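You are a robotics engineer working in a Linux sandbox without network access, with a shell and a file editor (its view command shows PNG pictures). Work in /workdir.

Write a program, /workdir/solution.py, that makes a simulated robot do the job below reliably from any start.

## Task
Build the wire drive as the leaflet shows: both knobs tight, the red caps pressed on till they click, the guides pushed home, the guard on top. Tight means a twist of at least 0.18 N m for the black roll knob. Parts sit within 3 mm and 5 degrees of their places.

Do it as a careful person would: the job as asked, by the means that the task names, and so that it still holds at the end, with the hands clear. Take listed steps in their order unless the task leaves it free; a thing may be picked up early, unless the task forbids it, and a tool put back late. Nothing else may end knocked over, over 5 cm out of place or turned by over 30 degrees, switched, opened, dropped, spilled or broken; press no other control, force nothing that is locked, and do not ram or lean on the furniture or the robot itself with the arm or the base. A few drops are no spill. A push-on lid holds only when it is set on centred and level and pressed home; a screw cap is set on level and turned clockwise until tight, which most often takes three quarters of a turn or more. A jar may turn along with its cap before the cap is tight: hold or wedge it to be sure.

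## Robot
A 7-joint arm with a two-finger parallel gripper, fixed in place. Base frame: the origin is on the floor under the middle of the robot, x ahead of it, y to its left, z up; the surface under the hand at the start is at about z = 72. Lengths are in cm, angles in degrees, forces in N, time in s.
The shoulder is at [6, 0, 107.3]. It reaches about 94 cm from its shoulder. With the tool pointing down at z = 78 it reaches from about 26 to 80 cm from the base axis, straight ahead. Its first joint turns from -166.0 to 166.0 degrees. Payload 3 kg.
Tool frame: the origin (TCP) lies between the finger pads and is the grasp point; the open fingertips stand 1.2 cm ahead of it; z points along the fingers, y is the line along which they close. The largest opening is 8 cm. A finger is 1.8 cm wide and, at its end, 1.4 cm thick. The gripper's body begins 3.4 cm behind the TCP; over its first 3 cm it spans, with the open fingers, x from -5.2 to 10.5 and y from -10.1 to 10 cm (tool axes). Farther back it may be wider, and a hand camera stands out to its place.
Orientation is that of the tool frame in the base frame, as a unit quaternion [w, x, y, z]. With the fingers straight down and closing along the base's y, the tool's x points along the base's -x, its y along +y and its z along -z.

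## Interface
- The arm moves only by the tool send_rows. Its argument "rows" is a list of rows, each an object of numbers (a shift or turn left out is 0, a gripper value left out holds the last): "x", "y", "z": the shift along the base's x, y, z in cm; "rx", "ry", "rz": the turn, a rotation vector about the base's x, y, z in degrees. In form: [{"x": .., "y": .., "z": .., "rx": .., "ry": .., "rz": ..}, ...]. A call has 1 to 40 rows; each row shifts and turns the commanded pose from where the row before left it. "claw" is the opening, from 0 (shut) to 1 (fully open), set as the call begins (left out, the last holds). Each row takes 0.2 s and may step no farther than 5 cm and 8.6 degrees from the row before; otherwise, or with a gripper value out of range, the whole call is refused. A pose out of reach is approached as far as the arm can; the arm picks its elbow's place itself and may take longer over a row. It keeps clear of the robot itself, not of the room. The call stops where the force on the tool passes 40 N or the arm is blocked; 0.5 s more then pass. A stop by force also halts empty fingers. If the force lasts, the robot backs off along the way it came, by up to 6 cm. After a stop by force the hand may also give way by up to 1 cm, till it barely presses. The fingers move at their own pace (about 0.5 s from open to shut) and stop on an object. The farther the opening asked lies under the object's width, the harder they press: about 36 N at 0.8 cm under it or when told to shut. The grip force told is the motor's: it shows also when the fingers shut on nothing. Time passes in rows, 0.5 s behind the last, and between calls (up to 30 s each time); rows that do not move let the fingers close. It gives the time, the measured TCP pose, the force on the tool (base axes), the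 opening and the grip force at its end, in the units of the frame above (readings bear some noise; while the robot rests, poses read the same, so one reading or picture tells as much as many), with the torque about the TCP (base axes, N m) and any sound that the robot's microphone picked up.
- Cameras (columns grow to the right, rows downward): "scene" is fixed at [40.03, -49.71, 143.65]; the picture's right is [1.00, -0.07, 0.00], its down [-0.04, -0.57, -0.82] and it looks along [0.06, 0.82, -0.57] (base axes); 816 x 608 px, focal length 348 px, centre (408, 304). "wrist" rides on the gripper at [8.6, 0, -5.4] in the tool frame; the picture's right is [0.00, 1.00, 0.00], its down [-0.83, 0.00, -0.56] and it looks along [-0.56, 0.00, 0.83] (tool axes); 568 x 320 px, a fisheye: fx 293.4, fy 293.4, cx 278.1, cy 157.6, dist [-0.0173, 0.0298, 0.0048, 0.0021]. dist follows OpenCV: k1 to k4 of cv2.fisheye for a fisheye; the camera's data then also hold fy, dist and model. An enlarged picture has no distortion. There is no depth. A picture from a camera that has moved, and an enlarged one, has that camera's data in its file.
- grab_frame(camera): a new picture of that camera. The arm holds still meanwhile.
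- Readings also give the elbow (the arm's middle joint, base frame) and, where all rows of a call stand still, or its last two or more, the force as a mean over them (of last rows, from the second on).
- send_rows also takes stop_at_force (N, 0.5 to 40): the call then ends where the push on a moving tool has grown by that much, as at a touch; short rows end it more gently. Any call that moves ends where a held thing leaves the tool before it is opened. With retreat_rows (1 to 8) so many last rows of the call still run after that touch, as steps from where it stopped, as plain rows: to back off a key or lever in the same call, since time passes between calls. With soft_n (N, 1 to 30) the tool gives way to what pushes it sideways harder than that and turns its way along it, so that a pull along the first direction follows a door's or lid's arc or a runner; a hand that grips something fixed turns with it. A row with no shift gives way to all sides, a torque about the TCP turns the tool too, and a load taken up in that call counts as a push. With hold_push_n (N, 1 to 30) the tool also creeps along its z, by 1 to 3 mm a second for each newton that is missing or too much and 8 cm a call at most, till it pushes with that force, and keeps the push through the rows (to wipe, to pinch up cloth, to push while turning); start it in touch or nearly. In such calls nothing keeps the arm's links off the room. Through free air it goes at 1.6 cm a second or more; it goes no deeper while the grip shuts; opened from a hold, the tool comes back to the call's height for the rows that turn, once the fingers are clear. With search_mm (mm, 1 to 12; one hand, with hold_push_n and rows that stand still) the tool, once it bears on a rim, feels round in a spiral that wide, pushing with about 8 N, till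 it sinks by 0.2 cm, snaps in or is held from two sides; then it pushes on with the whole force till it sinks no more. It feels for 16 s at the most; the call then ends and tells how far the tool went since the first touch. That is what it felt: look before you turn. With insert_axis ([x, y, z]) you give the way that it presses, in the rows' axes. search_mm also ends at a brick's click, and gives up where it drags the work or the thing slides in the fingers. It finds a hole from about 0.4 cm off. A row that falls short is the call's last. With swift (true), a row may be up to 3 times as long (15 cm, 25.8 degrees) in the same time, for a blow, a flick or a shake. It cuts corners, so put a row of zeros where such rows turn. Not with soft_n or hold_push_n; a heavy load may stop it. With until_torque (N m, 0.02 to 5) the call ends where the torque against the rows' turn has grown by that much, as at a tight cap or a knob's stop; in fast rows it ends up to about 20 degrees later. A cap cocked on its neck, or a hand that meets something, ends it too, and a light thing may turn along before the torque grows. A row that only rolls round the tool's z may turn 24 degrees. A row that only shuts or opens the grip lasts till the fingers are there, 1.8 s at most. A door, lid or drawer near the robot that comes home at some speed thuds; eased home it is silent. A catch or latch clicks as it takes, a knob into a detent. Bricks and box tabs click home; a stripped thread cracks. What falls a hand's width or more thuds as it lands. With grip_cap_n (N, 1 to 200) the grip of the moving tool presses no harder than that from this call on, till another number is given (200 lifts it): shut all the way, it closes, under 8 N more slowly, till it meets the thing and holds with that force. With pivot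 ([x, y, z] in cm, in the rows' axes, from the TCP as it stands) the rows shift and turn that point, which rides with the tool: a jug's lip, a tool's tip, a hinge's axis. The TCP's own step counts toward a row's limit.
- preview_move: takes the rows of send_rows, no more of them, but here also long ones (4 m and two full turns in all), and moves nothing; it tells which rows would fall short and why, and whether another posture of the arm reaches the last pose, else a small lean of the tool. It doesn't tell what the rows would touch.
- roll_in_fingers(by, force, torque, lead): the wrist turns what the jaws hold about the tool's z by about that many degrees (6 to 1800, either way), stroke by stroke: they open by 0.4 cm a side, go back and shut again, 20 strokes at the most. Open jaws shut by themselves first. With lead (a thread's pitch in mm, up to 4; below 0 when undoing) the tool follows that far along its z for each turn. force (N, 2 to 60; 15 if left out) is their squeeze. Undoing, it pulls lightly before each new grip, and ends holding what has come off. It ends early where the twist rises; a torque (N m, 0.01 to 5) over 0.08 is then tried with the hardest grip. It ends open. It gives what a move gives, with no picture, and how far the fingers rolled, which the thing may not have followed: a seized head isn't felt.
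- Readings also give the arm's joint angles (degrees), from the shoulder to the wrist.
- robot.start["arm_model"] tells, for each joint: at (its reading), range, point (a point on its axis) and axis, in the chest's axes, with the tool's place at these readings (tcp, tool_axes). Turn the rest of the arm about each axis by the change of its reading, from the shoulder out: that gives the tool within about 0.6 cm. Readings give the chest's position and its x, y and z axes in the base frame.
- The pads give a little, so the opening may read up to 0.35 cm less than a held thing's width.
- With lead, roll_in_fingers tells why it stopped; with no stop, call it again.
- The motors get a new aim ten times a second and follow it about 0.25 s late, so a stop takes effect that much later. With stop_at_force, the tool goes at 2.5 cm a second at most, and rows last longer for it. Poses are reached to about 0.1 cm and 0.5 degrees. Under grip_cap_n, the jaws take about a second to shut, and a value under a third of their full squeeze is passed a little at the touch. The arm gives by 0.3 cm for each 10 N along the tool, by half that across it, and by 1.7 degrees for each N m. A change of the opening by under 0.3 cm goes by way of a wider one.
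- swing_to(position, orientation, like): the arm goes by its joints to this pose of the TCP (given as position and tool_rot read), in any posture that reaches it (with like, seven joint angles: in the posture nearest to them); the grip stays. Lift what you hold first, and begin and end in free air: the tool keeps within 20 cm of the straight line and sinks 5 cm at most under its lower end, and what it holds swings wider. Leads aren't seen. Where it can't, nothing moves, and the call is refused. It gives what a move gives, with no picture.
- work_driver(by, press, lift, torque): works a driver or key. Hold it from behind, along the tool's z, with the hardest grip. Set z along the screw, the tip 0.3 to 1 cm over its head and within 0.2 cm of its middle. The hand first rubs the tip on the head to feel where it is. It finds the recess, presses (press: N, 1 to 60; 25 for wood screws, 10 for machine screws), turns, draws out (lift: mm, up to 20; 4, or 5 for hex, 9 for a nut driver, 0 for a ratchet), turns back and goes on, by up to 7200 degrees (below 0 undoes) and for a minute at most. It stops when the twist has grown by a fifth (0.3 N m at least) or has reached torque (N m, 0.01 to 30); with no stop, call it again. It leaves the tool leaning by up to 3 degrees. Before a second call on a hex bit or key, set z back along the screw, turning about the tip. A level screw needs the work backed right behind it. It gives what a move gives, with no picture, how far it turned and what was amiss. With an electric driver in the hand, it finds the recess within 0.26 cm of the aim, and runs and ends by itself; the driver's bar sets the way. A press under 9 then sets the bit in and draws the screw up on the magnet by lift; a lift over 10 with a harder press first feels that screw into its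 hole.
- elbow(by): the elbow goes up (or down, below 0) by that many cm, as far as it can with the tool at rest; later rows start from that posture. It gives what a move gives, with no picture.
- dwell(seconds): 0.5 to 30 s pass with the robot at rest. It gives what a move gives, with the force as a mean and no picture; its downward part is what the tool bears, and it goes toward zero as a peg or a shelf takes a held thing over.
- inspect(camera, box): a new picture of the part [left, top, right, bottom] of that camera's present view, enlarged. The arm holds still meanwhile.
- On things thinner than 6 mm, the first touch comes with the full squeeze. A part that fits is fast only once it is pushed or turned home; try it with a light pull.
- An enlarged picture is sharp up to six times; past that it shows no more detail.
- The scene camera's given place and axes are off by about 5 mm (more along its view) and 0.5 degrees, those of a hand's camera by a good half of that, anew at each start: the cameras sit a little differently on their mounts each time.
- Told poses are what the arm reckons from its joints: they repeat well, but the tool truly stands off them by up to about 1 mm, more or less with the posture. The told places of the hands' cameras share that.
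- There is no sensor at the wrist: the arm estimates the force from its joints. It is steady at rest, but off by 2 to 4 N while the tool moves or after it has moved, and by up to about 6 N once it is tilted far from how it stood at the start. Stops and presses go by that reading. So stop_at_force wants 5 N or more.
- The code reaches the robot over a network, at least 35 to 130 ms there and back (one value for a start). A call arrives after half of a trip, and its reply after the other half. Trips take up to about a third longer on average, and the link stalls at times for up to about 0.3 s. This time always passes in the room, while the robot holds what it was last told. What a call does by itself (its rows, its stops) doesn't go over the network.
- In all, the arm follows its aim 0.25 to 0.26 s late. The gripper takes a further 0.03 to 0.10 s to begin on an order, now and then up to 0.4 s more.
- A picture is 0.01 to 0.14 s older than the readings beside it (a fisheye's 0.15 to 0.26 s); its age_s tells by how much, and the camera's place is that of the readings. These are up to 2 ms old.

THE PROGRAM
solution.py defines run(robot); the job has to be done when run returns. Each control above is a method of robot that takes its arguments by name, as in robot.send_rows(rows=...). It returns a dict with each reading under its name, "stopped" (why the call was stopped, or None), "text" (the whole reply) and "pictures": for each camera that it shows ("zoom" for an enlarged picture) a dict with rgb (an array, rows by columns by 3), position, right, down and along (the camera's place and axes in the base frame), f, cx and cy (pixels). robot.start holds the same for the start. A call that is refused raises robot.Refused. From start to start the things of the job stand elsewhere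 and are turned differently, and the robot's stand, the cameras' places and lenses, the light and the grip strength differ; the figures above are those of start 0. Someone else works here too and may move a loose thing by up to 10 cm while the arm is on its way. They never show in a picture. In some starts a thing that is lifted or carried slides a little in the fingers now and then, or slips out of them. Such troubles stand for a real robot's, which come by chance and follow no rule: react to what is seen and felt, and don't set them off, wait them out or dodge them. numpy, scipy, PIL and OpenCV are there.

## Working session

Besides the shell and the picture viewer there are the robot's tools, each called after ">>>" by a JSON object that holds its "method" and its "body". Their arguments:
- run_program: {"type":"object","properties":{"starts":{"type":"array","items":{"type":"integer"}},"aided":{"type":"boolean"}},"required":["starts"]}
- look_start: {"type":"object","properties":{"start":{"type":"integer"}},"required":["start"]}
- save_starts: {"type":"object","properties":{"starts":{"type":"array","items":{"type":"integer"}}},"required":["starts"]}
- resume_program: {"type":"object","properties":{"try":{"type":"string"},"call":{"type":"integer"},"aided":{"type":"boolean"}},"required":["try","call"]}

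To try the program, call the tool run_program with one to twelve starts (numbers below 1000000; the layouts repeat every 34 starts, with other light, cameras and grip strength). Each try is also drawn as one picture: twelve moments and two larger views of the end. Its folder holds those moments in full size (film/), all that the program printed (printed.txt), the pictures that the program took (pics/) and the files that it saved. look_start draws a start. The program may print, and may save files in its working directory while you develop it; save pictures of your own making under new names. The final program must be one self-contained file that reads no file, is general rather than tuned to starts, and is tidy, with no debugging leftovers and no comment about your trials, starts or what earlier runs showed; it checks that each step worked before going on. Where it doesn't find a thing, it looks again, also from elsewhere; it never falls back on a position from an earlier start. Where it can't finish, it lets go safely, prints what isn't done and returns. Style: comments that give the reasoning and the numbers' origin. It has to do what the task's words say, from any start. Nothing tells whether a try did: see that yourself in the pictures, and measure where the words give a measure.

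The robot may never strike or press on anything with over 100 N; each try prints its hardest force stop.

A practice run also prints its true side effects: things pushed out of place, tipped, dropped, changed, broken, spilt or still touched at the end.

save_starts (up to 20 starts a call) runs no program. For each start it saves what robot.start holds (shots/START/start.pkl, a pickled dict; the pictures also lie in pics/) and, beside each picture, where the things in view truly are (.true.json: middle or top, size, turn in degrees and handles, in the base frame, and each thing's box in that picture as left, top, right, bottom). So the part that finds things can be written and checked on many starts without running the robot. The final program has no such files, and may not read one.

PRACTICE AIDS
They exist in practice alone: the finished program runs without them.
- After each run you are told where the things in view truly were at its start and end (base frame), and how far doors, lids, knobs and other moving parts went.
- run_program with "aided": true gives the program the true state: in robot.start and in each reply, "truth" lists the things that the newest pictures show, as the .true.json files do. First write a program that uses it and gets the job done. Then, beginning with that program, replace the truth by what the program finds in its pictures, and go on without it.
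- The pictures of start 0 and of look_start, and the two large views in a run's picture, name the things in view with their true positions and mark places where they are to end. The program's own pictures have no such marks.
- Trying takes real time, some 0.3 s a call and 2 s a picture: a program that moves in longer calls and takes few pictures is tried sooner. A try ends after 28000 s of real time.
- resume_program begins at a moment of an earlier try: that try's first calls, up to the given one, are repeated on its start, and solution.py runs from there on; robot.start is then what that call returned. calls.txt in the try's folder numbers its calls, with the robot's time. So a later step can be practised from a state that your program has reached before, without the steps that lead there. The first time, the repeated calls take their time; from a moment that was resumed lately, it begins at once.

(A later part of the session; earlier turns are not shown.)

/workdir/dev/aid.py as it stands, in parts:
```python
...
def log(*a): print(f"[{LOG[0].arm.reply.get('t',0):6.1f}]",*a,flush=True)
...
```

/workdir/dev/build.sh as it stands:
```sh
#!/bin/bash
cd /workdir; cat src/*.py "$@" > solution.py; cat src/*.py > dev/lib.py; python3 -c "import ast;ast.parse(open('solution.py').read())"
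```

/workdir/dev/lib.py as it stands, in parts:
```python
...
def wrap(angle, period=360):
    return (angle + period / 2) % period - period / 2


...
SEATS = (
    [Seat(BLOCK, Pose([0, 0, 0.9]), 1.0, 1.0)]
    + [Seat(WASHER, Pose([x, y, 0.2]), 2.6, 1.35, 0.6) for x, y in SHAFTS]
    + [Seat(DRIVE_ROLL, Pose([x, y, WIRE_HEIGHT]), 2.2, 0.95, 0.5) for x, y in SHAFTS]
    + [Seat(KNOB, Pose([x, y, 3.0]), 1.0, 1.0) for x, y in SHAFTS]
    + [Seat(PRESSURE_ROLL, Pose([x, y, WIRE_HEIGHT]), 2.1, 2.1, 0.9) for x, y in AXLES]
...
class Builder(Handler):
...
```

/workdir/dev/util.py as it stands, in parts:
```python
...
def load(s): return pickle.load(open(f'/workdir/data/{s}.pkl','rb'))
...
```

```bash
cd /workdir && cat dev/lg.sh; grep -n -i "force\b.*40\|passed\|blocked\|40 N" runs/029_start271/printed.txt | head; grep -n "DISLODGE\|dislodged" runs/029_*/printed.txt | cut -c1-200; grep -n "SETBACK" -B6 -A3 runs/029_start305/printed.txt | cut -c1-260
```

```text
#!/bin/bash
# lg.sh run start from-pattern nlines [width]  (plain moves are left out unless ALL=1)
f=/workdir/runs/$1_start$2/printed.txt
awk -v p="$3" 'index($0,p){f=1} f' $f | sed -e 's/  */ /g' -e "s/'//g" -e 's/\[ /[/g' -e 's/ \]/]/g' -e 's/stops so far: [0-9]*, the hardest at [0-9]* N,* *//' -e 's/np.float64//g' -e 's/: the force on the tool changed.*//' -e 's/ M \[[^]]*\]//' -e 's/send_rows //' | grep -v '| \[\]$' | grep -v "trying again" | head -$4 | cut -c1-${5:-200}
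120:[ 302.9]    send_rows n=6 {'stop_at_force': 8} -> [40.   22.89 82.82] err [-0.038 -0.014  0.468] F [-0.5 -0.5  0.2] M [0.02, 0.02, 0.03] op 2.46 | ['stopped in row 5: the force on the tool changed by as much as was asked; the commanded pose now lies on the ro']
129:[ 434.7]    send_rows n=1 {'claw': 0.0, 'grip_cap_n': 36} -> [39.98 22.93 82.76] err [ 0.001  0.024 -0.014] F [-1.5  1.2  1.1] M [0.32, -0.15, 0.16] op 2.44 | ['stops so far: 1, the hardest at 40 N', 'stopped in row 1: the force on the tool passed its limit at 40 N (the readings are from after the stop); the c']
130:[ 435.6]    send_rows n=1 {} -> [39.99 22.93 82.75] err [ 0.01  0.   -0.01] F [-0.2  1.   0. ] M [0.22, -0.16, 0.13] op 2.46 | ['stops so far: 1, the hardest at 40 N']
131:[ 436.9]    send_rows n=1 {} -> [39.98 22.92 82.75] err [-0.002 -0.01  -0.008] F [-0.1 -0.3  0.6] M [0.17, -0.14, 0.09] op 3.64 | ['stops so far: 1, the hardest at 40 N']
132:[ 437.8]    send_rows n=1 {} -> [39.99 22.92 82.75] err [ 0.008 -0.008 -0.006] F [-0.1 -0.2  0.4] M [0.3, 0.07, -0.02] op 2.52 | ['stops so far: 1, the hardest at 40 N']
133:[ 438.7]    send_rows n=1 {} -> [39.98 22.91 82.75] err [-0.003 -0.016 -0.005] F [-1.6  0.7  1.2] M [-0.17, -0.12, -0.01] op 2.55 | ['stops so far: 1, the hardest at 40 N']
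134:[ 439.5]    send_rows n=1 {} -> [39.99 22.91 82.75] err [ 0.007 -0.013 -0.004] F [-1.4  0.6  0.4] M [0.1, -0.08, -0.01] op 2.55 | ['stops so far: 1, the hardest at 40 N']
135:[ 440.4]    send_rows n=1 {} -> [40.   22.9  82.75] err [ 0.016 -0.02  -0.003] F [-1.5 -1.   0.2] M [0.12, -0.03, -0.06] op 2.55 | ['stops so far: 1, the hardest at 40 N']
136:[ 441.2]    send_rows n=1 {} -> [40.   22.89 82.75] err [ 0.013 -0.026 -0.003] F [-0.7 -0.9  0.8] M [0.19, -0.07, -0.01] op 2.52 | ['stops so far: 1, the hardest at 40 N']
137:[ 442.1]    send_rows n=1 {} -> [40.01 22.88 82.75] err [ 0.02  -0.031 -0.002] F [-2.4  0.4  0.9] M [0.02, -0.15, 0.14] op 2.55 | ['stops so far: 1, the hardest at 40 N']
runs/029_start271/printed.txt:478:[ 789.5]   DISLODGE 6.12 [-3.536  3.536  0.   ] [75.535 15.138 73.474] [164.4 -68.1   7.2] 10.1s
runs/029_start271/printed.txt:484:[ 814.7]   dislodged True [69.844 19.643 72.784]
runs/029_start305/printed.txt:227:[ 707.5]   DISLODGE 7.69 [-5.353  5.945  0.   ] [75.489 14.917 73.535] [ 69.5 156.   -6.1] 9.4s
runs/029_start305/printed.txt:228:[ 730.1]   dislodged True [68.009 21.995 72.731]
243-[ 768.5]    send_rows n=16 {'stop_at_force': 13} -> [47.55 21.48 82.44] err [-0.049  0.034  0.865] F [-2.2 -0.3  1.3] M [0.14, -0.08, 0.07] op 0.0 | ['heard: snap', 'stopped in row 12: the force on the tool changed by as much as was asked; the commanded po
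244-[ 771.6]   pressed True snap
245-[ 771.6]   housing #87 True a=0.65 [43.676 22.147 78.169] [ -0.    0.1 -40.9]
246-[ 771.6]   seated #87 a=0.81 [-0.001  0.011  0.018] [ 0.6 -0.5 -0. ]
247-[ 771.6] === 11 white inlet guide 
248-[ 775.5]    send_rows n=16 {'claw': 1.0} -> [35.35 46.76 85.36] err [ 1.725 -3.624  0.554] F [-0.9 -0.7  1.4] M [0.06, -0.08, -0.09] op 8.0 | ['out of reach, approached as far as the arm can: row 14 (row 14: joint 1 at its end (1 is at the shoulder); sho']
249:[ 775.5] SETBACK the hand did not get there
250-white inlet guide: the hand did not get there; trying again
251-[ 775.5] === 11 white inlet guide 
252-[ 780.1]   shape DRIVE a=0.78 [43.699 22.215 78.196] [ -0.1   0.  -41.2] 3.5 s
--
269-[ 837.9]   found #102 6.2s [('whiguide', 0.81, [34.47, 52.08, 73.94], 90), ('whiguide', 0.58, [39.94, 30.3, 78.95], 90), ('whiguide', 0.52, [42.31, 30.38, 78.95], 90), ('whiguide', 0.49, [46.68, 27.64, 78.95], 90), ('whiguide', 0.45, [52.45, 52.46, 72.75],
270-[ 837.9]   found #103 8.0s [('whiguide', 0.83, [34.45, 52.0, 73.95], 90), ('braguide', 0.66, [57.29, 6.28, 73.94], 90), ('whiguide', 0.55, [72.44, 34.5, 72.75], 90), ('whiguide', 0.54, [52.23, 19.9, 78.95], 90), ('whiguide', 0.53, [74.85, 32.21, 72.75], 90
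271-[ 837.9]   found #104 4.9s [('whiguide', 0.73, [34.33, 52.16, 73.95], 90), ('braguide', 0.69, [57.06, 6.2, 73.95], 90), ('whiguide', 0.54, [41.57, 17.16, 78.95], 90), ('whiguide', 0.5, [53.92, 51.04, 72.75], 90), ('whiguide', 0.46, [45.08, 14.07, 78.95], 9
272-[ 837.9]   found #105 3.9s [('braguide', 0.72, [57.37, 6.48, 73.95], 90), ('whiguide', 0.46, [74.85, 32.8, 72.75], 90), ('whiguide', 0.37, [50.41, 25.4, 78.95], 90)]
273-[ 837.9]   found #106 4.2s [('braguide', 0.71, [57.43, 6.27, 73.95], 90), ('whiguide', 0.54, [73.03, 33.82, 72.75], 90), ('whiguide', 0.51, [66.27, 6.3, 73.95], 90), ('whiguide', 0.4, [60.38, 45.22, 72.74], 90), ('whiguide', 0.39, [62.68, 43.21, 72.75], 90
274-[ 837.9]   survey 39 s white [167. 152. 144.] [('whiguide', 0.83, [34.5, 52.0, 73.9]), ('whiguide', 0.51, [66.3, 6.3, 73.9]), ('braguide', 0.72, [57.4, 6.5, 73.9]), ('braguide', 0.42, [38.7, 65.4, 72.7]), ('ambguard', 0.8, [64.9, 13.8, 75.2])]
275:[ 837.9] SETBACK it was not found
276-white inlet guide: it was not found; trying again
277-[ 837.9] === 11 white inlet guide 
278-[ 872.3]    send_rows n=14 {'claw': 1.0} -> [36.85 46.58 86.77] err [ 4.246 -4.602  1.965] F [0.1 0.5 1.1] M [0.11, 0.2, 0.07] op 8.0 | ['out of reach, approached as far as the arm can: row 12 (row 12: joint 1 at its end (1 is at the shoulder); sho']
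279:[ 872.3] SETBACK the hand did not get there
280-white inlet guide: the hand did not get there; trying again
281-[ 872.3] === 11 white inlet guide 
282-[ 876.6]   shape DRIVE a=0.79 [43.737 22.193 78.042] [  0.    0.5 -41. ] 3.4 s
```

```bash
cd /workdir && grep -h "tightened" runs/029_*/printed.txt | awk '{printf "%s ", $7}'; echo; grep -n "send_rows" runs/029_start271/printed.txt | grep -v "stop_at_force" | cut -c1-280 | head -20
```

```text
0.33 0.30 0.18 0.25 0.18 0.32 0.37 0.33 0.26 0.29 0.14 0.20 0.23 0.32 0.16 0.21 0.29 0.35 0.36 0.34 0.20 0.26 0.24 0.33 
129:[ 434.7]    send_rows n=1 {'claw': 0.0, 'grip_cap_n': 36} -> [39.98 22.93 82.76] err [ 0.001  0.024 -0.014] F [-1.5  1.2  1.1] M [0.32, -0.15, 0.16] op 2.44 | ['stops so far: 1, the hardest at 40 N', 'stopped in row 1: the force on the tool passed its limit at 40 N (the readi
130:[ 435.6]    send_rows n=1 {} -> [39.99 22.93 82.75] err [ 0.01  0.   -0.01] F [-0.2  1.   0. ] M [0.22, -0.16, 0.13] op 2.46 | ['stops so far: 1, the hardest at 40 N']
131:[ 436.9]    send_rows n=1 {} -> [39.98 22.92 82.75] err [-0.002 -0.01  -0.008] F [-0.1 -0.3  0.6] M [0.17, -0.14, 0.09] op 3.64 | ['stops so far: 1, the hardest at 40 N']
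132:[ 437.8]    send_rows n=1 {} -> [39.99 22.92 82.75] err [ 0.008 -0.008 -0.006] F [-0.1 -0.2  0.4] M [0.3, 0.07, -0.02] op 2.52 | ['stops so far: 1, the hardest at 40 N']
133:[ 438.7]    send_rows n=1 {} -> [39.98 22.91 82.75] err [-0.003 -0.016 -0.005] F [-1.6  0.7  1.2] M [-0.17, -0.12, -0.01] op 2.55 | ['stops so far: 1, the hardest at 40 N']
134:[ 439.5]    send_rows n=1 {} -> [39.99 22.91 82.75] err [ 0.007 -0.013 -0.004] F [-1.4  0.6  0.4] M [0.1, -0.08, -0.01] op 2.55 | ['stops so far: 1, the hardest at 40 N']
135:[ 440.4]    send_rows n=1 {} -> [40.   22.9  82.75] err [ 0.016 -0.02  -0.003] F [-1.5 -1.   0.2] M [0.12, -0.03, -0.06] op 2.55 | ['stops so far: 1, the hardest at 40 N']
136:[ 441.2]    send_rows n=1 {} -> [40.   22.89 82.75] err [ 0.013 -0.026 -0.003] F [-0.7 -0.9  0.8] M [0.19, -0.07, -0.01] op 2.52 | ['stops so far: 1, the hardest at 40 N']
137:[ 442.1]    send_rows n=1 {} -> [40.01 22.88 82.75] err [ 0.02  -0.031 -0.002] F [-2.4  0.4  0.9] M [0.02, -0.15, 0.14] op 2.55 | ['stops so far: 1, the hardest at 40 N']
138:[ 442.9]    send_rows n=1 {} -> [39.99 22.88 82.75] err [-0.004 -0.025 -0.002] F [-0.7 -2.9  1.4] M [-0.06, -0.08, -0.22] op 2.55 | ['stops so far: 1, the hardest at 40 N']
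139:[ 443.8]    send_rows n=1 {} -> [39.99 22.88 82.75] err [-0.003 -0.02  -0.001] F [-0.6 -0.7  1.8] M [0.05, -0.16, 0.07] op 2.55 | ['stops so far: 1, the hardest at 40 N']
140:[ 444.6]    send_rows n=1 {} -> [39.96 22.9  82.74] err [-0.032  0.004 -0.011] F [-0.5 -1.6  1.2] M [-0.09, 0.09, -0.06] op 2.55 | ['stops so far: 1, the hardest at 40 N']
141:[ 445.5]    send_rows n=1 {} -> [39.95 22.9  82.74] err [-0.036  0.003 -0.009] F [-1.  -0.6  1. ] M [0.04, -0.1, -0.13] op 2.55 | ['stops so far: 1, the hardest at 40 N']
142:[ 446.3]    send_rows n=1 {} -> [39.95 22.9  82.74] err [-0.029  0.003 -0.007] F [ 0.1 -1.  -0.3] M [0.17, 0.17, 0.01] op 2.55 | ['stops so far: 1, the hardest at 40 N']
144:[ 447.2]    send_rows n=1 {'claw': 0.375} -> [39.95 22.9  82.74] err [-0.023  0.002 -0.006] F [ 0.2 -0.7 -0.3] M [0.14, 0.18, 0.04] op 3.05 | ['stops so far: 1, the hardest at 40 N']
145:[ 448.1]    send_rows n=1 {} -> [39.95 22.9  82.74] err [-0.026 -0.002 -0.02 ] F [ 0.3 -0.7 -0.3] M [0.14, 0.23, 0.03] op 3.05 | ['stops so far: 1, the hardest at 40 N']
146:[ 451.1]    send_rows n=12 {} -> [39.96 22.93 82.79] err [-0.011  0.028  0.034] F [-0.1 -0.5  0.7] M [-0.07, -0.03, 0.01] op 3.05 | ['stops so far: 1, the hardest at 40 N']
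147:[ 452.0]    send_rows n=1 {} -> [39.96 22.93 82.79] err [-0.016  0.028  0.03 ] F [-0.6  0.2  0.2] M [-0.11, -0.07, -0.05] op 3.05 | ['stops so far: 1, the hardest at 40 N']
148:[ 452.8]    send_rows n=1 {'claw': 0.0, 'grip_cap_n': 36} -> [39.97 22.93 82.79] err [-0.003  0.022  0.024] F [-0.5 -0.2  0.3] M [-0.06, -0.01, -0.07] op 2.44 | ['stops so far: 1, the hardest at 40 N']
149:[ 455.2]    send_rows n=9 {} -> [39.97 22.98 82.74] err [-0.002  0.068 -0.031] F [-4.7  2.9  1. ] M [-0.05, -0.02, 0.42] op 2.44 | ['stops so far: 1, the hardest at 40 N']
```

```bash
cd /workdir && for s in 225 240 241 246 248 252 258 259 262 265 271 305; do echo -n "$s: "; grep -h " twist \|tightened" runs/029_start$s/printed.txt | awk '/twist/{for(i=1;i<=NF;i++) if($i=="twist") printf "%s(%d) ", $(i+1), $(i+3)} /tightened/{printf "=> %s | ", $7}'; echo; done; cat dev/xk.py
```

```text
225: -0.018(28) 0.342(28) 0.274(28) => 0.33 | -0.002(27) 0.302(27) 0.291(27) => 0.30 | 
240: -0.048(20) 0.013(20) 0.127(21) 0.149(20) 0.139(21) 0.126(21) => 0.18 | -0.117(21) 0.111(21) 0.151(21) => 0.25 | 
241: 0.101(23) 0.28(22) 0.274(22) 0.303(23) 0.278(23) => 0.18 | 0.0(23) 0.341(23) 0.303(23) => 0.32 | 
246: 0.014(32) 0.4(32) 0.368(31) => 0.37 | 0.051(32) 0.392(33) 0.373(32) => 0.33 | 
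248: 0.083(35) 0.374(34) 0.308(35) => 0.26 | 0.088(35) 0.35(33) 0.4(34) => 0.29 | 
252: -0.033(25) 0.121(25) 0.118(25) 0.104(24) 0.1(24) => 0.14 | -0.088(25) 0.123(25) 0.102(25) 0.112(24) 0.117(25) => 0.20 | 
258: -0.033(25) 0.113(24) 0.26(24) 0.197(25) 0.227(25) => 0.23 | -0.052(24) 0.265(25) 0.262(24) => 0.32 | 
259: 0.136(23) 0.306(24) 0.3(23) 0.27(24) 0.302(23) => 0.16 | 0.128(23) 0.345(24) 0.325(23) 0.338(23) 0.348(23) => 0.21 | 
262: 0.025(33) 0.316(33) 0.308(33) => 0.29 | 0.016(33) 0.322(32) 0.413(32) => 0.35 | 
265: -0.072(33) 0.252(33) 0.322(36) => 0.36 | -0.056(33) 0.285(33) 0.274(34) => 0.34 | 
271: 0.017(29) 0.235(30) 0.213(30) -0.017(2) 0.199(29) 0.258(30) 0.178(29) 0.236(29) => 0.20 | -0.048(30) 0.212(29) 0.212(30) => 0.26 | 
305: 0.046(34) 0.259(34) 0.268(33) 0.328(33) => 0.24 | -0.035(33) 0.321(32) 0.279(35) => 0.33 | 

SEATS[:]=[SEATS[1],SEATS[3],SEATS[5]]
def kyaw(b):
    r=b.arm.robot.inspect(camera='wrist',box=[200,80,360,240]); c=b.arm.pose.p
    ks=[t for t in r['truth'] if t['name']=='black roll knob']
    k=min(ks,key=lambda t:np.linalg.norm(np.array(t['centre'])[:2]-c[:2]))
    return k['yaw'],k['centre'][2]
def slow(b,n,step,tag,every=3):
    a=b.arm; M=[]
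    for i in range(n):
        a.roll(step); M.append(a.reply['moment'][2])
        if i%every==every-1:
            log('K',tag,'hand',round(tool_yaw(a.pose.R)%360),'knob',kyaw(b),'M',round(np.mean(M[-every:]),3),'Fz',round(a.force[2],1),'g',a.reply['finger_force'])
    return np.mean(M)
_st=Builder.start_thread
def st(b,pl):
    log('K begin hand',round(tool_yaw(b.arm.pose.R)%360),kyaw(b)); r=_st(b,pl); log('K first',r[1],round(tool_yaw(b.arm.pose.R)%360),kyaw(b)); return r
Builder.start_thread=st
def screw(self,planner,centre,turned):
    arm,width=self.arm,KNOB.width
    arm.set_opening(width+.5); self.go(self.over_knob(centre))
    ahead,back=planner.sweep(arm.aim); end=spun(self.over_knob(centre),-ahead); pos=[-ahead]
    def wind(stroke):
        arm.set_opening(width+.5); self.go(self.over_knob(centre)); arm.roll(stroke-pos[0]); self.go(spun(end,-stroke)); pos[0]=0
    wind(72); log('K air',round(slow(self,12,-6,'air',99),3))
    wind(72); arm.set_opening(0,grip_cap_n=36); log('K free',round(slow(self,12,-6,'free',99),3)); turned+=72
    y0=kyaw(self)[0]
    while turned<THREAD-150:
        s=min(back-ahead,THREAD-149-turned); wind(s); arm.set_opening(0); arm.roll(-s,PITCH*s/360); turned+=s; log('K stroke',s,turned,kyaw(self))
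    for k in range(5):
        wind(144); arm.set_opening(0); y=kyaw(self)[0]; slow(self,24,-6,'on',2); 
        if abs(wrap(kyaw(self)[0]-y))<100: break
    wind(72); arm.set_opening(0); log('K plateau',round(slow(self,12,-6,'slip',6),3))
    arm.call('dwell',arm.aim,seconds=20); log('K dwelt',kyaw(self),arm.reply['moment'])
    # top press
    wind(144); top=self.bench.housing.p[2]+4.4+1.2
    base=arm.aim; self.go(Pose([*base.p[:2],top+.5],base.R)); arm.set_opening(1.5)
    log('K air2',round(slow(self,12,-6,'air',99),3))
    arm.move(Pose([*base.p[:2],top-1.5],arm.aim.R),step=.1,stop_at_force=28); log('K pressed',arm.pose.p,arm.force)
    M=[]
    for i in range(12):
        arm.call('send_rows',None,rows=[{'rz':-6}],hold_push_n=30); M.append(arm.reply['moment'][2])
        if i%4==3: log('K top',kyaw(self),round(np.mean(M[-4:]),3),arm.force.round(1),arm.pose.p)
    arm.move(Pose([*base.p[:2],top+.5],arm.aim.R),step=.3); arm.set_opening(width+.5)
    self.go(Pose([*base.p[:2],top+.5],end.R)); self.go(self.over_knob(centre)); arm.set_opening(0)
    slow(self,8,6,'undo',2); arm.set_opening(width+.5,grip_cap_n=200)
    return True
Builder.screw=screw
```

```bash
cd /workdir && cat src/50_arm.py; sed -n 248p runs/029_start305/printed.txt; head -3 runs/029_start305/calls.txt | cut -c1-300; sed -n 120,129p runs/029_start271/printed.txt | cut -c1-250
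```

```text
# ---------------------------------------------------------------------------
# The arm
# ---------------------------------------------------------------------------

DOWN = np.diag([-1.0, 1.0, -1.0])      # fingers down, the camera looking towards +x
ROW_SHIFT, ROW_TURN, ROW_ROLL, MAX_ROWS = 4.5, 8.3, 23, 40    # just inside the limits of send_rows
FULL_OPENING = 8.0


def tool_axes(yaw, pitch=0.0):
    """Fingers down and the camera looking along yaw; pitch > 0 lifts the camera."""
    return about(EZ, yaw) @ about(EY, pitch) @ DOWN


def tool_yaw(R):
    return heading(R[..., 1]) - 90


class Kinematics:
    """What the arm reaches with its elbow up. The sizes are those of robot.start["arm_model"]."""
    UPPER, FORE = 32.66, 39.28      # shoulder to elbow, elbow to wrist
    CRANK = 12.1                    # angle between the forearm's axis and the line to the elbow
    ASIDE, AHEAD = 8.8, 20.7        # from the wrist to the TCP, across and along the tool
    SPAN = 24.0, 71.3               # shoulder to wrist, with the elbow a little inside its limits
    WRIST = 5.2                     # its radius about the hinge

    def __init__(self, start):
        chest = Pose(start["chest position"], np.array(start["chest axes"]).T)
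        self.shoulder = chest(start["arm_model"]["point"][1])

    def bearing(self, point):
        return heading(point - self.shoulder)

    def radius(self, point):
        return np.linalg.norm((point - self.shoulder)[..., :2], axis=-1)

    def solve(self, poses):
        """Whether the poses are in easy reach, points along the wrist's hinge, and the last joint's turn."""
        z = poses.axis
        hinge = unit(np.cross(EZ, poses.p - self.shoulder))     # the sixth joint's axis
        for _ in range(6):
            offset = unit(np.cross(z, hinge))
            wrist = poses.p - self.AHEAD * z - self.ASIDE * offset
            span = np.linalg.norm(wrist - self.shoulder, axis=-1)
            side = unit(np.cross(EZ, wrist - self.shoulder))
            cosine = (span ** 2 + self.FORE ** 2 - self.UPPER ** 2) / (2 * span * self.FORE)
            dip = np.arccos(np.clip(cosine, -1, 1))[..., None] + np.radians(self.CRANK)
            straight = unit(wrist - self.shoulder)
            forearm = np.cos(dip) * straight + np.sin(dip) * np.cross(side, straight)
            # With tool and forearm nearly in line the arm swings its elbow instead of its wrist.
            across = np.cross(forearm, z)
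            hinge = unit(across * np.sign(dot(across, side) + 0.1)[..., None] + 0.15 * side)
        bend = np.degrees(np.arctan2(dot(forearm, offset), dot(forearm, z)))
        roll = wrap(np.degrees(np.arctan2(dot(offset, poses.R[..., 1]), -dot(offset, poses.R[..., 0]))) + 45)
        most_roll = np.interp(angle_between(forearm, z), [10, 35], [100, 152])     # the joint allows 164
        ok = (span > self.SPAN[0]) & (span < self.SPAN[1]) & (bend > -24) & (abs(roll) < most_roll)
        return ok, np.array([wrist + hinge * left for left in (0, 4, 8)]), roll     # the forearm passes on the left

    def twist(self, pose):
        """The tool's yaw, unwrapped so that the last joint stays within its range."""
        rough = self.bearing(pose.p) + 45 - self.solve(pose)[2]
        return rough + wrap(tool_yaw(pose.R) - rough)


class Arm:
    """Sends the rows, and keeps the latest readings and the commanded pose."""

    def __init__(self, robot):
        self.robot = robot
        self.joints = Kinematics(robot.start)
        self.read(robot.start)
        self.aim = self.pose
        self.lens = View(robot.start["pictures"]["wrist"]).within(self.pose)
        self.calibrated = False
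        self.heard = ""

    def read(self, reply):
        w, x, y, z = reply["tool_rot"]
        self.pose = Pose(reply["position"], Rotation.from_quat([x, y, z, w]).as_matrix())
        self.force = np.array(reply.get("mean force", reply["wrist_force"]))
        self.opening = reply["opening"]
        self.reply = reply

    def call(self, control, aim=None, **arguments):
        """Runs a control. Rows count from the commanded pose, which is `aim` if all went
        as sent. Otherwise it is reckoned from the measured pose and the arm's give."""
        self.read(getattr(self.robot, control)(**arguments))
        self.heard += str(self.reply.get("heard", ""))
        give = self.pose.R @ (self.force @ self.pose.R * [0.015, 0.015, 0.03])
        felt = self.pose.shifted(-give if np.linalg.norm(self.force) > 3.5 else 0)
        if aim is None or self.reply["stopped"] or np.linalg.norm(aim.p - felt.p) > 0.3:
            self.aim = felt
        else:
            # Joint friction scatters single readings, so they are only blended in.
            self.aim = Pose(aim.p + 0.2 * (felt.p - aim.p), turn(0.2 * turn_vector(felt.R @ aim.R.T)) @ aim.R)
        return self.reply

    def blend(self, a, b, share):
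        """The pose that share of the way from a to b, turning the way the last joint allows."""
        yaw_a, yaw_b = self.joints.twist(a), self.joints.twist(b)
        lean_a = about(EZ, -yaw_a) @ a.R
        lean = turn_vector(about(EZ, -yaw_b) @ b.R @ lean_a.T)
        R = about(EZ, yaw_a + share * (yaw_b - yaw_a)) @ about(lean, share) @ lean_a
        return Pose(a.p + np.multiply.outer(share, b.p - a.p), R)

    def between(self, a, b, step, step_turn):
        """Poses from a to b, one for each row."""
        R = self.blend(a, b, np.linspace(0, 1, 11)).R
        turned = 10 * np.linalg.norm(turn_vector(R[1:] @ R[:-1].swapaxes(1, 2)), axis=1).max()
        n = int(np.ceil(max(np.linalg.norm(b.p - a.p) / step, turned / step_turn)))
        return list(self.blend(a, b, np.arange(1, n + 1) / n))

    def rows(self, poses):
        steps = [np.r_[b.p - a.p, turn_vector(b.R @ a.R.T)] for a, b in zip([self.aim] + poses, poses)]
        return [dict(zip(("x", "y", "z", "rx", "ry", "rz"), step.tolist())) for step in steps]

    def path(self, start, goals, step=ROW_SHIFT, step_turn=ROW_TURN):
        """One pose for each row. It waits a row at each corner, which the arm would cut."""
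        poses = []
        for a, b in zip([start, *goals], goals):
            if not alike(a, b, 0.002, 0.02):
                poses += poses[-1:] + self.between(a, b, step, step_turn)
        return poses or [goals[-1]]

    def move(self, *goals, step=ROW_SHIFT, settle=0, **options):
        """Goes through the goals in straight lines. True unless it was stopped."""
        return self.follow(self.path(self.aim, goals, step) + [goals[-1]] * settle, **options)

    def follow(self, poses, **options):
        rows = self.rows(poses)
        for i in range(0, len(rows), MAX_ROWS):
            if self.call("send_rows", poses[i:i + MAX_ROWS][-1], rows=rows[i:i + MAX_ROWS], **options)["stopped"]:
                return False
        return True

    def trim(self, goal, point, axis):
        """Joint friction leaves the tool up to 1 mm off. This aims further till, seen along
        the axis, the point of the tool is where the goal has it."""
        for _ in range(4):
            miss = goal(point) - self.pose(point)
            miss -= axis * (miss @ axis)
            if np.linalg.norm(miss) < 0.025:
                break
            self.move(self.aim.shifted(miss))

    def roll(self, angle, sink=0.0):
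        """Turns the upright tool about itself, which may go in longer rows than other turns."""
        n = int(abs(angle) / ROW_ROLL) + 1
        aim = Pose(self.aim.p - EZ * sink, about(EZ, angle) @ self.aim.R)
        return not self.call("send_rows", aim, rows=[{"rz": angle / n, "z": -sink / n}] * n)["stopped"]

    def set_opening(self, width, **options):
        claw = float(np.clip(width / FULL_OPENING, 0, 1))
        self.call("send_rows", self.aim, rows=[{}], claw=claw, **options)
        return self.opening

    @property
    def hand(self):
        return (fingers(self.opening) + Solid(PALM.pieces[:1])).placed(self.pose)

    def calibrate(self):
        """The camera sits up to 0.8 cm off its told place. The pads, which it always sees, say how."""
        view, pads = self.picture(self.pose(EZ * 0.3), 6.5).within(self.pose), pad_edges(self.opening)
        view.hand = Solid()
        shifts = grid(*[np.arange(-0.96, 0.97, 0.08)] * 3)
        rough = Pose(shifts[rate_shifts(pads, Pose(), view, shifts, 0.06).argmax()])
        found, agreement = fit(pads, rough, [view], [1, 1, 1, 0, 0, 0], [0.2, 0.12, 0.06, 0.05])
        if agreement > FAIR:
            self.lens.camera, self.calibrated = found.inverse() * self.lens.camera, True

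    def picture(self, point, radius):
        """An enlarged wrist picture of what lies within `radius` of the point."""
        target = self.pose.local(point)
        half = max(self.lens.f * np.arctan(radius / np.linalg.norm(target - self.lens.eye)), self.lens.size[0] / 12)
        middle = np.clip(self.lens.pixels(target), 20, self.lens.size - 20)
        # The box has to stay within the frame; the enlargement is square about its middle.
        half = np.minimum(half, np.minimum(middle, self.lens.size - middle))
        reply = self.robot.inspect(camera="wrist", box=np.r_[middle - half, middle + half].tolist())
        # The camera's told place strays by 1 mm from the told tool, to which it is in truth fixed.
        return View(reply["pictures"]["zoom"], self.pose * self.lens.camera, self.hand)
[ 775.5]    send_rows n=16 {'claw': 1.0} -> [35.35 46.76 85.36] err [ 1.725 -3.624  0.554] F [-0.9 -0.7  1.4] M [0.06, -0.08, -0.09] op 8.0 | ['out of reach, approached as far as the arm can: row 14 (row 14: joint 1 at its end (1 is at the shoulder); sho']
1 0.1 s grab_frame
2 0.2 s grab_frame
3 0.9 s inspect
[ 302.9]    send_rows n=6 {'stop_at_force': 8} -> [40.   22.89 82.82] err [-0.038 -0.014  0.468] F [-0.5 -0.5  0.2] M [0.02, 0.02, 0.03] op 2.46 | ['stopped in row 5: the force on the tool changed by as much as was asked; the commanded pose now lies 
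[ 302.9]   hold #49 a=0.76 open 2.46 [-0.001  0.004  1.04 ] axis [-0.051  0.001 -0.999] spin -170.0
[ 302.9]   proud 0.59 F [-0.5 -0.5  0.2]
[ 302.9]   entered black roll knob | -0.037 0.031
[ 302.9]   sweep [np.int64(-205), np.int64(70)]
[ 311.8]   sweep [np.int64(0), np.int64(275)]
[ 329.6]   twist 0.017 grip 29.9 [40.01 22.9  82.74]
[ 411.6]   twist 0.235 grip 30.2 [39.94 22.91 82.75]
[ 428.8]   twist 0.213 grip 30.0 [39.95 22.92 82.74]
[ 434.7]    send_rows n=1 {'claw': 0.0, 'grip_cap_n': 36} -> [39.98 22.93 82.76] err [ 0.001  0.024 -0.014] F [-1.5  1.2  1.1] M [0.32, -0.15, 0.16] op 2.44 | ['stops so far: 1, the hardest at 40 N', 'stopped in row 1: the force on the tool passed it
```

```bash
cd /workdir && for s in 201 194 125 114; do echo "== $s"; grep " K " runs/027_start$s/printed.txt | grep -v "K stroke\|K top\|air2\|pressed" | sed -e 's/^\[ *[0-9.]*\] K //' -e 's/np.float64//g' | awk '/^on/{a[n++]=$0; next} {if(n){for(i=0;i<n;i++) print a[i]; n=0}; print}' | sed -e 's/ Fz [^ ]*//' -e 's/on hand //' -e 's/knob //' | tr '\n' ';' | cut -c1-2600; echo; done
```

```text
== 201
begin hand 178 (67.0, 81.8);first 210 328 (-143.0, 81.7);air 0.131;free 0.087;100 (-157.0, 81.2) M 0.015 g 25.1;88 (-169.0, 81.2) M 0.17 g 24.6;76 (179.0, 81.2) M 0.075 g 24.7;64 (167.0, 81.2) M 0.095 g 25.1;52 (156.0, 81.2) M 0.075 g 24.9;40 (144.0, 81.2) M 0.07 g 25.0;28 (131.0, 81.2) M 0.12 g 24.7;16 (119.0, 81.2) M 0.135 g 25.6;3 (107.0, 81.2) M 0.08 g 25.5;352 (96.0, 81.2) M 0.005 g 25.4;340 (84.0, 81.2) M 0.08 g 24.5;328 (72.0, 81.2) M 0.165 g 25.3;100 (60.0, 81.2) M 0.1 g 24.8;88 (52.0, 81.2) M 0.205 g 25.0;76 (45.0, 81.2) M 0.315 g 25.0;64 (42.0, 81.2) M 0.385 g 25.2;52 (41.0, 81.2) M 0.215 g 25.0;40 (40.0, 81.2) M 0.3 g 25.0;28 (40.0, 81.2) M 0.305 g 24.5;16 (40.0, 81.2) M 0.32 g 24.9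;4 (39.0, 81.2) M 0.235 g 25.1;352 (39.0, 81.2) M 0.32 g 25.4;340 (39.0, 81.2) M 0.28 g 25.6;328 (39.0, 81.2) M 0.38 g 24.6;slip hand 4 (38.0, 81.2) M 0.35 g 24.5;slip hand 328 (37.0, 81.2) M 0.405 g 24.7;plateau 0.377;dwelt (37.0, 81.2) [-0.11, 0.35, 0.12];undo hand 339 (36.0, 81.2) M 0.005 g 24.7;undo hand 351 (38.0, 81.2) M -0.165 g 25.3;undo hand 3 (38.0, 81.2) M -0.05 g 25.0;undo hand 15 (44.0, 81.2) M -0.215 g 24.5;

== 194
begin hand 194 (-156.0, 81.8);first 210 344 (-6.0, 81.7);air 0.076;free 0.028;115 (-20.0, 81.2) M 0.005 g 25.1;103 (-32.0, 81.2) M 0.045 g 24.4;92 (-44.0, 81.2) M 0.03 g 25.1;79 (-56.0, 81.2) M -0.005 g 25.5;67 (-68.0, 81.2) M 0.05 g 24.6;56 (-80.0, 81.2) M 0.06 g 24.8;44 (-92.0, 81.2) M 0.12 g 24.7;32 (-104.0, 81.2) M 0.02 g 24.6;19 (-116.0, 81.2) M 0.075 g 24.7;7 (-128.0, 81.2) M 0.02 g 24.1;356 (-140.0, 81.2) M 0.055 g 25.0;344 (-152.0, 81.2) M 0.045 g 24.6;116 (-163.0, 81.2) M 0.115 g 25.4;104 (-175.0, 81.2) M 0.28 g 25.2;92 (175.0, 81.2) M 0.485 g 25.4;80 (174.0, 81.2) M 0.475 g 25.1;68 (173.0, 81.2) M 0.345 g 24.7;56 (173.0, 81.2) M 0.315 g 25.1;44 (173.0, 81.2) M 0.325 g 24.7;32 (172.0, 81.2) M 0.305 g 25.0;20 (172.0, 81.2) M 0.48 g 25.2;8 (172.0, 81.2) M 0.29 g 24.3;356 (171.0, 81.2) M 0.325 g 25.0;344 (171.0, 81.2) M 0.29 g 25.4;slip hand 20 (170.0, 81.2) M 0.313 g 25.3;slip hand 344 (169.0, 81.2) M 0.322 g 24.8;plateau 0.317;dwelt (169.0, 81.2) [0.23, 0.02, 0.09];undo hand 356 (169.0, 81.2) M -0.175 g 25.7;undo hand 7 (170.0, 81.2) M -0.305 g 24.8;undo hand 19 (170.0, 81.2) M -0.22 g 24.5;undo hand 32 (173.0, 81.2) M -0.235 g 24.8;

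== 125
begin hand 189 (21.0, 81.8);first 205 344 (176.0, 81.7);air -0.038;free -0.052;116 (159.0, 81.2) M -0.015 g 34.3;104 (147.0, 81.2) M -0.085 g 33.9;92 (135.0, 81.2) M -0.025 g 34.0;80 (123.0, 81.2) M -0.02 g 33.6;68 (111.0, 81.2) M -0.1 g 34.2;56 (99.0, 81.2) M -0.05 g 33.9;44 (87.0, 81.2) M -0.01 g 34.3;32 (75.0, 81.2) M -0.165 g 34.0;20 (63.0, 81.2) M -0.07 g 33.8;8 (51.0, 81.2) M -0.13 g 33.9;356 (39.0, 81.2) M -0.055 g 34.0;344 (27.0, 81.2) M -0.09 g 34.2;116 (15.0, 81.2) M -0.01 g 33.8;104 (4.0, 81.2) M 0.09 g 33.9;92 (-6.0, 81.2) M 0.165 g 33.4;80 (-9.0, 81.2) M 0.25 g 34.0;68 (-9.0, 81.2) M 0.28 g 33.5;56 (-10.0, 81.2) M 0.26 g 34.2;44 (-10.0, 81.2) M 0.23 g 33.8;32 (-10.0, 81.2) M 0.155 g 34.4;20 (-11.0, 81.2) M 0.265 g 34.2;8 (-11.0, 81.2) M 0.135 g 33.7;356 (-11.0, 81.2) M 0.35 g 33.5;344 (-12.0, 81.2) M 0.11 g 34.1;slip hand 20 (-12.0, 81.2) M 0.22 g 34.2;slip hand 344 (-13.0, 81.2) M 0.193 g 34.0;plateau 0.207;dwelt (-13.0, 81.2) [0.28, -0.11, -0.1];undo hand 356 (-13.0, 81.2) M -0.235 g 33.9;undo hand 7 (-9.0, 81.2) M -0.32 g 33.7;undo hand 20 (4.0, 81.2) M -0.305 g 34.2;undo hand 32 (16.0, 81.2) M -0.14 g 33.9;

== 114
begin hand 187 (-76.0, 81.8);first 205 343 (81.0, 81.7);air 0.059;free 0.039;114 (60.0, 81.2) M 0.08 g 21.6;102 (48.0, 81.2) M 0.11 g 21.9;90 (36.0, 81.2) M 0.095 g 22.0;78 (24.0, 81.2) M -0.02 g 22.1;66 (12.0, 81.2) M 0.145 g 22.1;54 (0.0, 81.2) M 0.0 g 22.2;42 (-12.0, 81.2) M 0.055 g 21.7;30 (-24.0, 81.2) M 0.07 g 22.2;18 (-36.0, 81.2) M -0.03 g 21.9;6 (-48.0, 81.2) M 0.1 g 22.7;354 (-60.0, 81.2) M 0.135 g 22.2;342 (-72.0, 81.2) M 0.225 g 22.1;114 (-84.0, 81.2) M 0.08 g 22.1;102 (-92.0, 81.2) M 0.23 g 22.3;90 (-98.0, 81.2) M 0.355 g 21.8;78 (-102.0, 81.2) M 0.39 g 21.9;66 (-103.0, 81.2) M 0.31 g 21.7;54 (-103.0, 81.2) M 0.335 g 21.6;42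 (-103.0, 81.2) M 0.455 g 22.1;30 (-104.0, 81.2) M 0.335 g 21.7;18 (-104.0, 81.2) M 0.36 g 22.6;6 (-104.0, 81.2) M 0.25 g 21.8;354 (-104.0, 81.2) M 0.37 g 22.1;342 (-105.0, 81.2) M 0.36 g 21.4;slip hand 18 (-106.0, 81.2) M 0.39 g 22.0;slip hand 342 (-106.0, 81.2) M 0.308 g 21.9;plateau 0.349;dwelt (-106.0, 81.2) [-0.45, 0.07, -0.01];undo hand 353 (-107.0, 81.2) M -0.105 g 21.8;undo hand 5 (-107.0, 81.2) M -0.165 g 22.0;undo hand 17 (-106.0, 81.2) M 0.025 g 22.1;undo hand 30 (-106.0, 81.2) M -0.11 g 22.3;
```

```bash
cd /workdir && ls runs/029_start252 | grep -v "^m[0-9]\|^ck_"; ls runs/029_start252/pics | head -5; ls runs/029_start252/film | head -30; grep -c . runs/029_start252/calls.txt; python3 -c "
import json,glob
f=sorted(glob.glob('shots/14/pics/*.true.json')); print(f)
print([ (t['name'],t['centre'],t['yaw']) for t in json.load(open(f[0])) if 'knob' in t['name']])"
```

```text
calls.txt
film
film.png
pics
printed.txt
solution.py
views.pkl
000_scene.json
000_scene.png
000_wrist.json
000_wrist.png
001_scene.json
00_0s.png
01_59s.png
02_82s.png
03_119s.png
04_171s.png
05_246s.png
06_311s.png
07_430s.png
08_589s.png
09_766s.png
10_849s.png
11_955s.png
750
['shots/14/pics/000_scene.true.json', 'shots/14/pics/000_wrist.true.json']Traceback (most recent call last):
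  File "<string>", line 4, in <module>
    print([ (t['name'],t['centre'],t['yaw']) for t in json.load(open(f[0])) if 'knob' in t['name']])
                                                                                         ~^^^^^^^^
TypeError: string indices must be integers, not 'str'
```

```bash
cd /workdir && for d in runs/02[5689]_*; do echo -n "${d#runs/}: g=$(grep -h ' twist ' $d/printed.txt | awk '{for(i=1;i<=NF;i++) if($i=="grip") print $(i+1)}' | sort -n | tail -2 | head -1) "; grep -h tightened $d/printed.txt | awk '{printf "%s ", $7}'; echo; done | sort -t= -k2 -n | head -24
cat > dev/xk2.py <<'E'

def kyaw(b):
    r=b.arm.robot.inspect(camera='wrist',box=[200,80,360,240]); c=b.arm.pose.p
    ks=[t for t in r['truth'] if t['name']=='black roll knob']
    k=min(ks,key=lambda t:np.linalg.norm(np.array(t['centre'])[:2]-c[:2]))
    h=[t['yaw'] for t in r['truth'] if 'housing' in t['name']]
    return k['yaw'],h[0] if h else b.bench.housing.yaw
del SEATS[7:]
_st=Builder.start_thread; Y0=[0]
def st(b,pl):
    k,h=kyaw(b); Y0[0]=k-h; log('K begin',k,h); return _st(b,pl)
Builder.start_thread=st
_tw=Builder.twist
def tw(b):
    r=_tw(b); k,h=kyaw(b); log('K past',round(wrap(Y0[0]-(k-h))),'M',round(r,2),'g',b.arm.reply['finger_force'],'j',b.arm.reply.get('joint angles')); return r
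Builder.twist=tw
E
dev/build.sh dev/aid.py dev/xk2.py
```

```text
025_start111: g=21.2 
028_start205: g=21.2 0.21 0.21 
029_start240: g=21.5 0.18 0.25 
025_start150: g=22.0 
025_start114: g=22.4 
029_start241: g=23.6 0.18 0.32 
026_start200: g=24.0 0.26 0.25 
029_start259: g=24.1 0.16 0.21 
026_start194: g=25.1 0.27 0.37 
026_start201: g=25.3 0.15 0.18 
029_start252: g=25.3 0.14 0.20 
029_start258: g=25.3 0.23 0.32 
026_start174: g=25.4 0.20 0.28 
025_start104: g=28.0 
029_start225: g=28.0 0.33 0.30 
029_start271: g=30.1 0.20 0.26 
025_start156: g=30.2 
028_start223: g=30.4 0.25 0.26 
025_start124: g=31.3 
026_start178: g=31.3 0.30 0.33 
028_start211: g=32.7 0.33 0.28 
029_start246: g=32.9 0.37 0.33 
028_start237: g=33.1 0.36 0.41 
026_start202: g=33.3 0.30 0.23 
```

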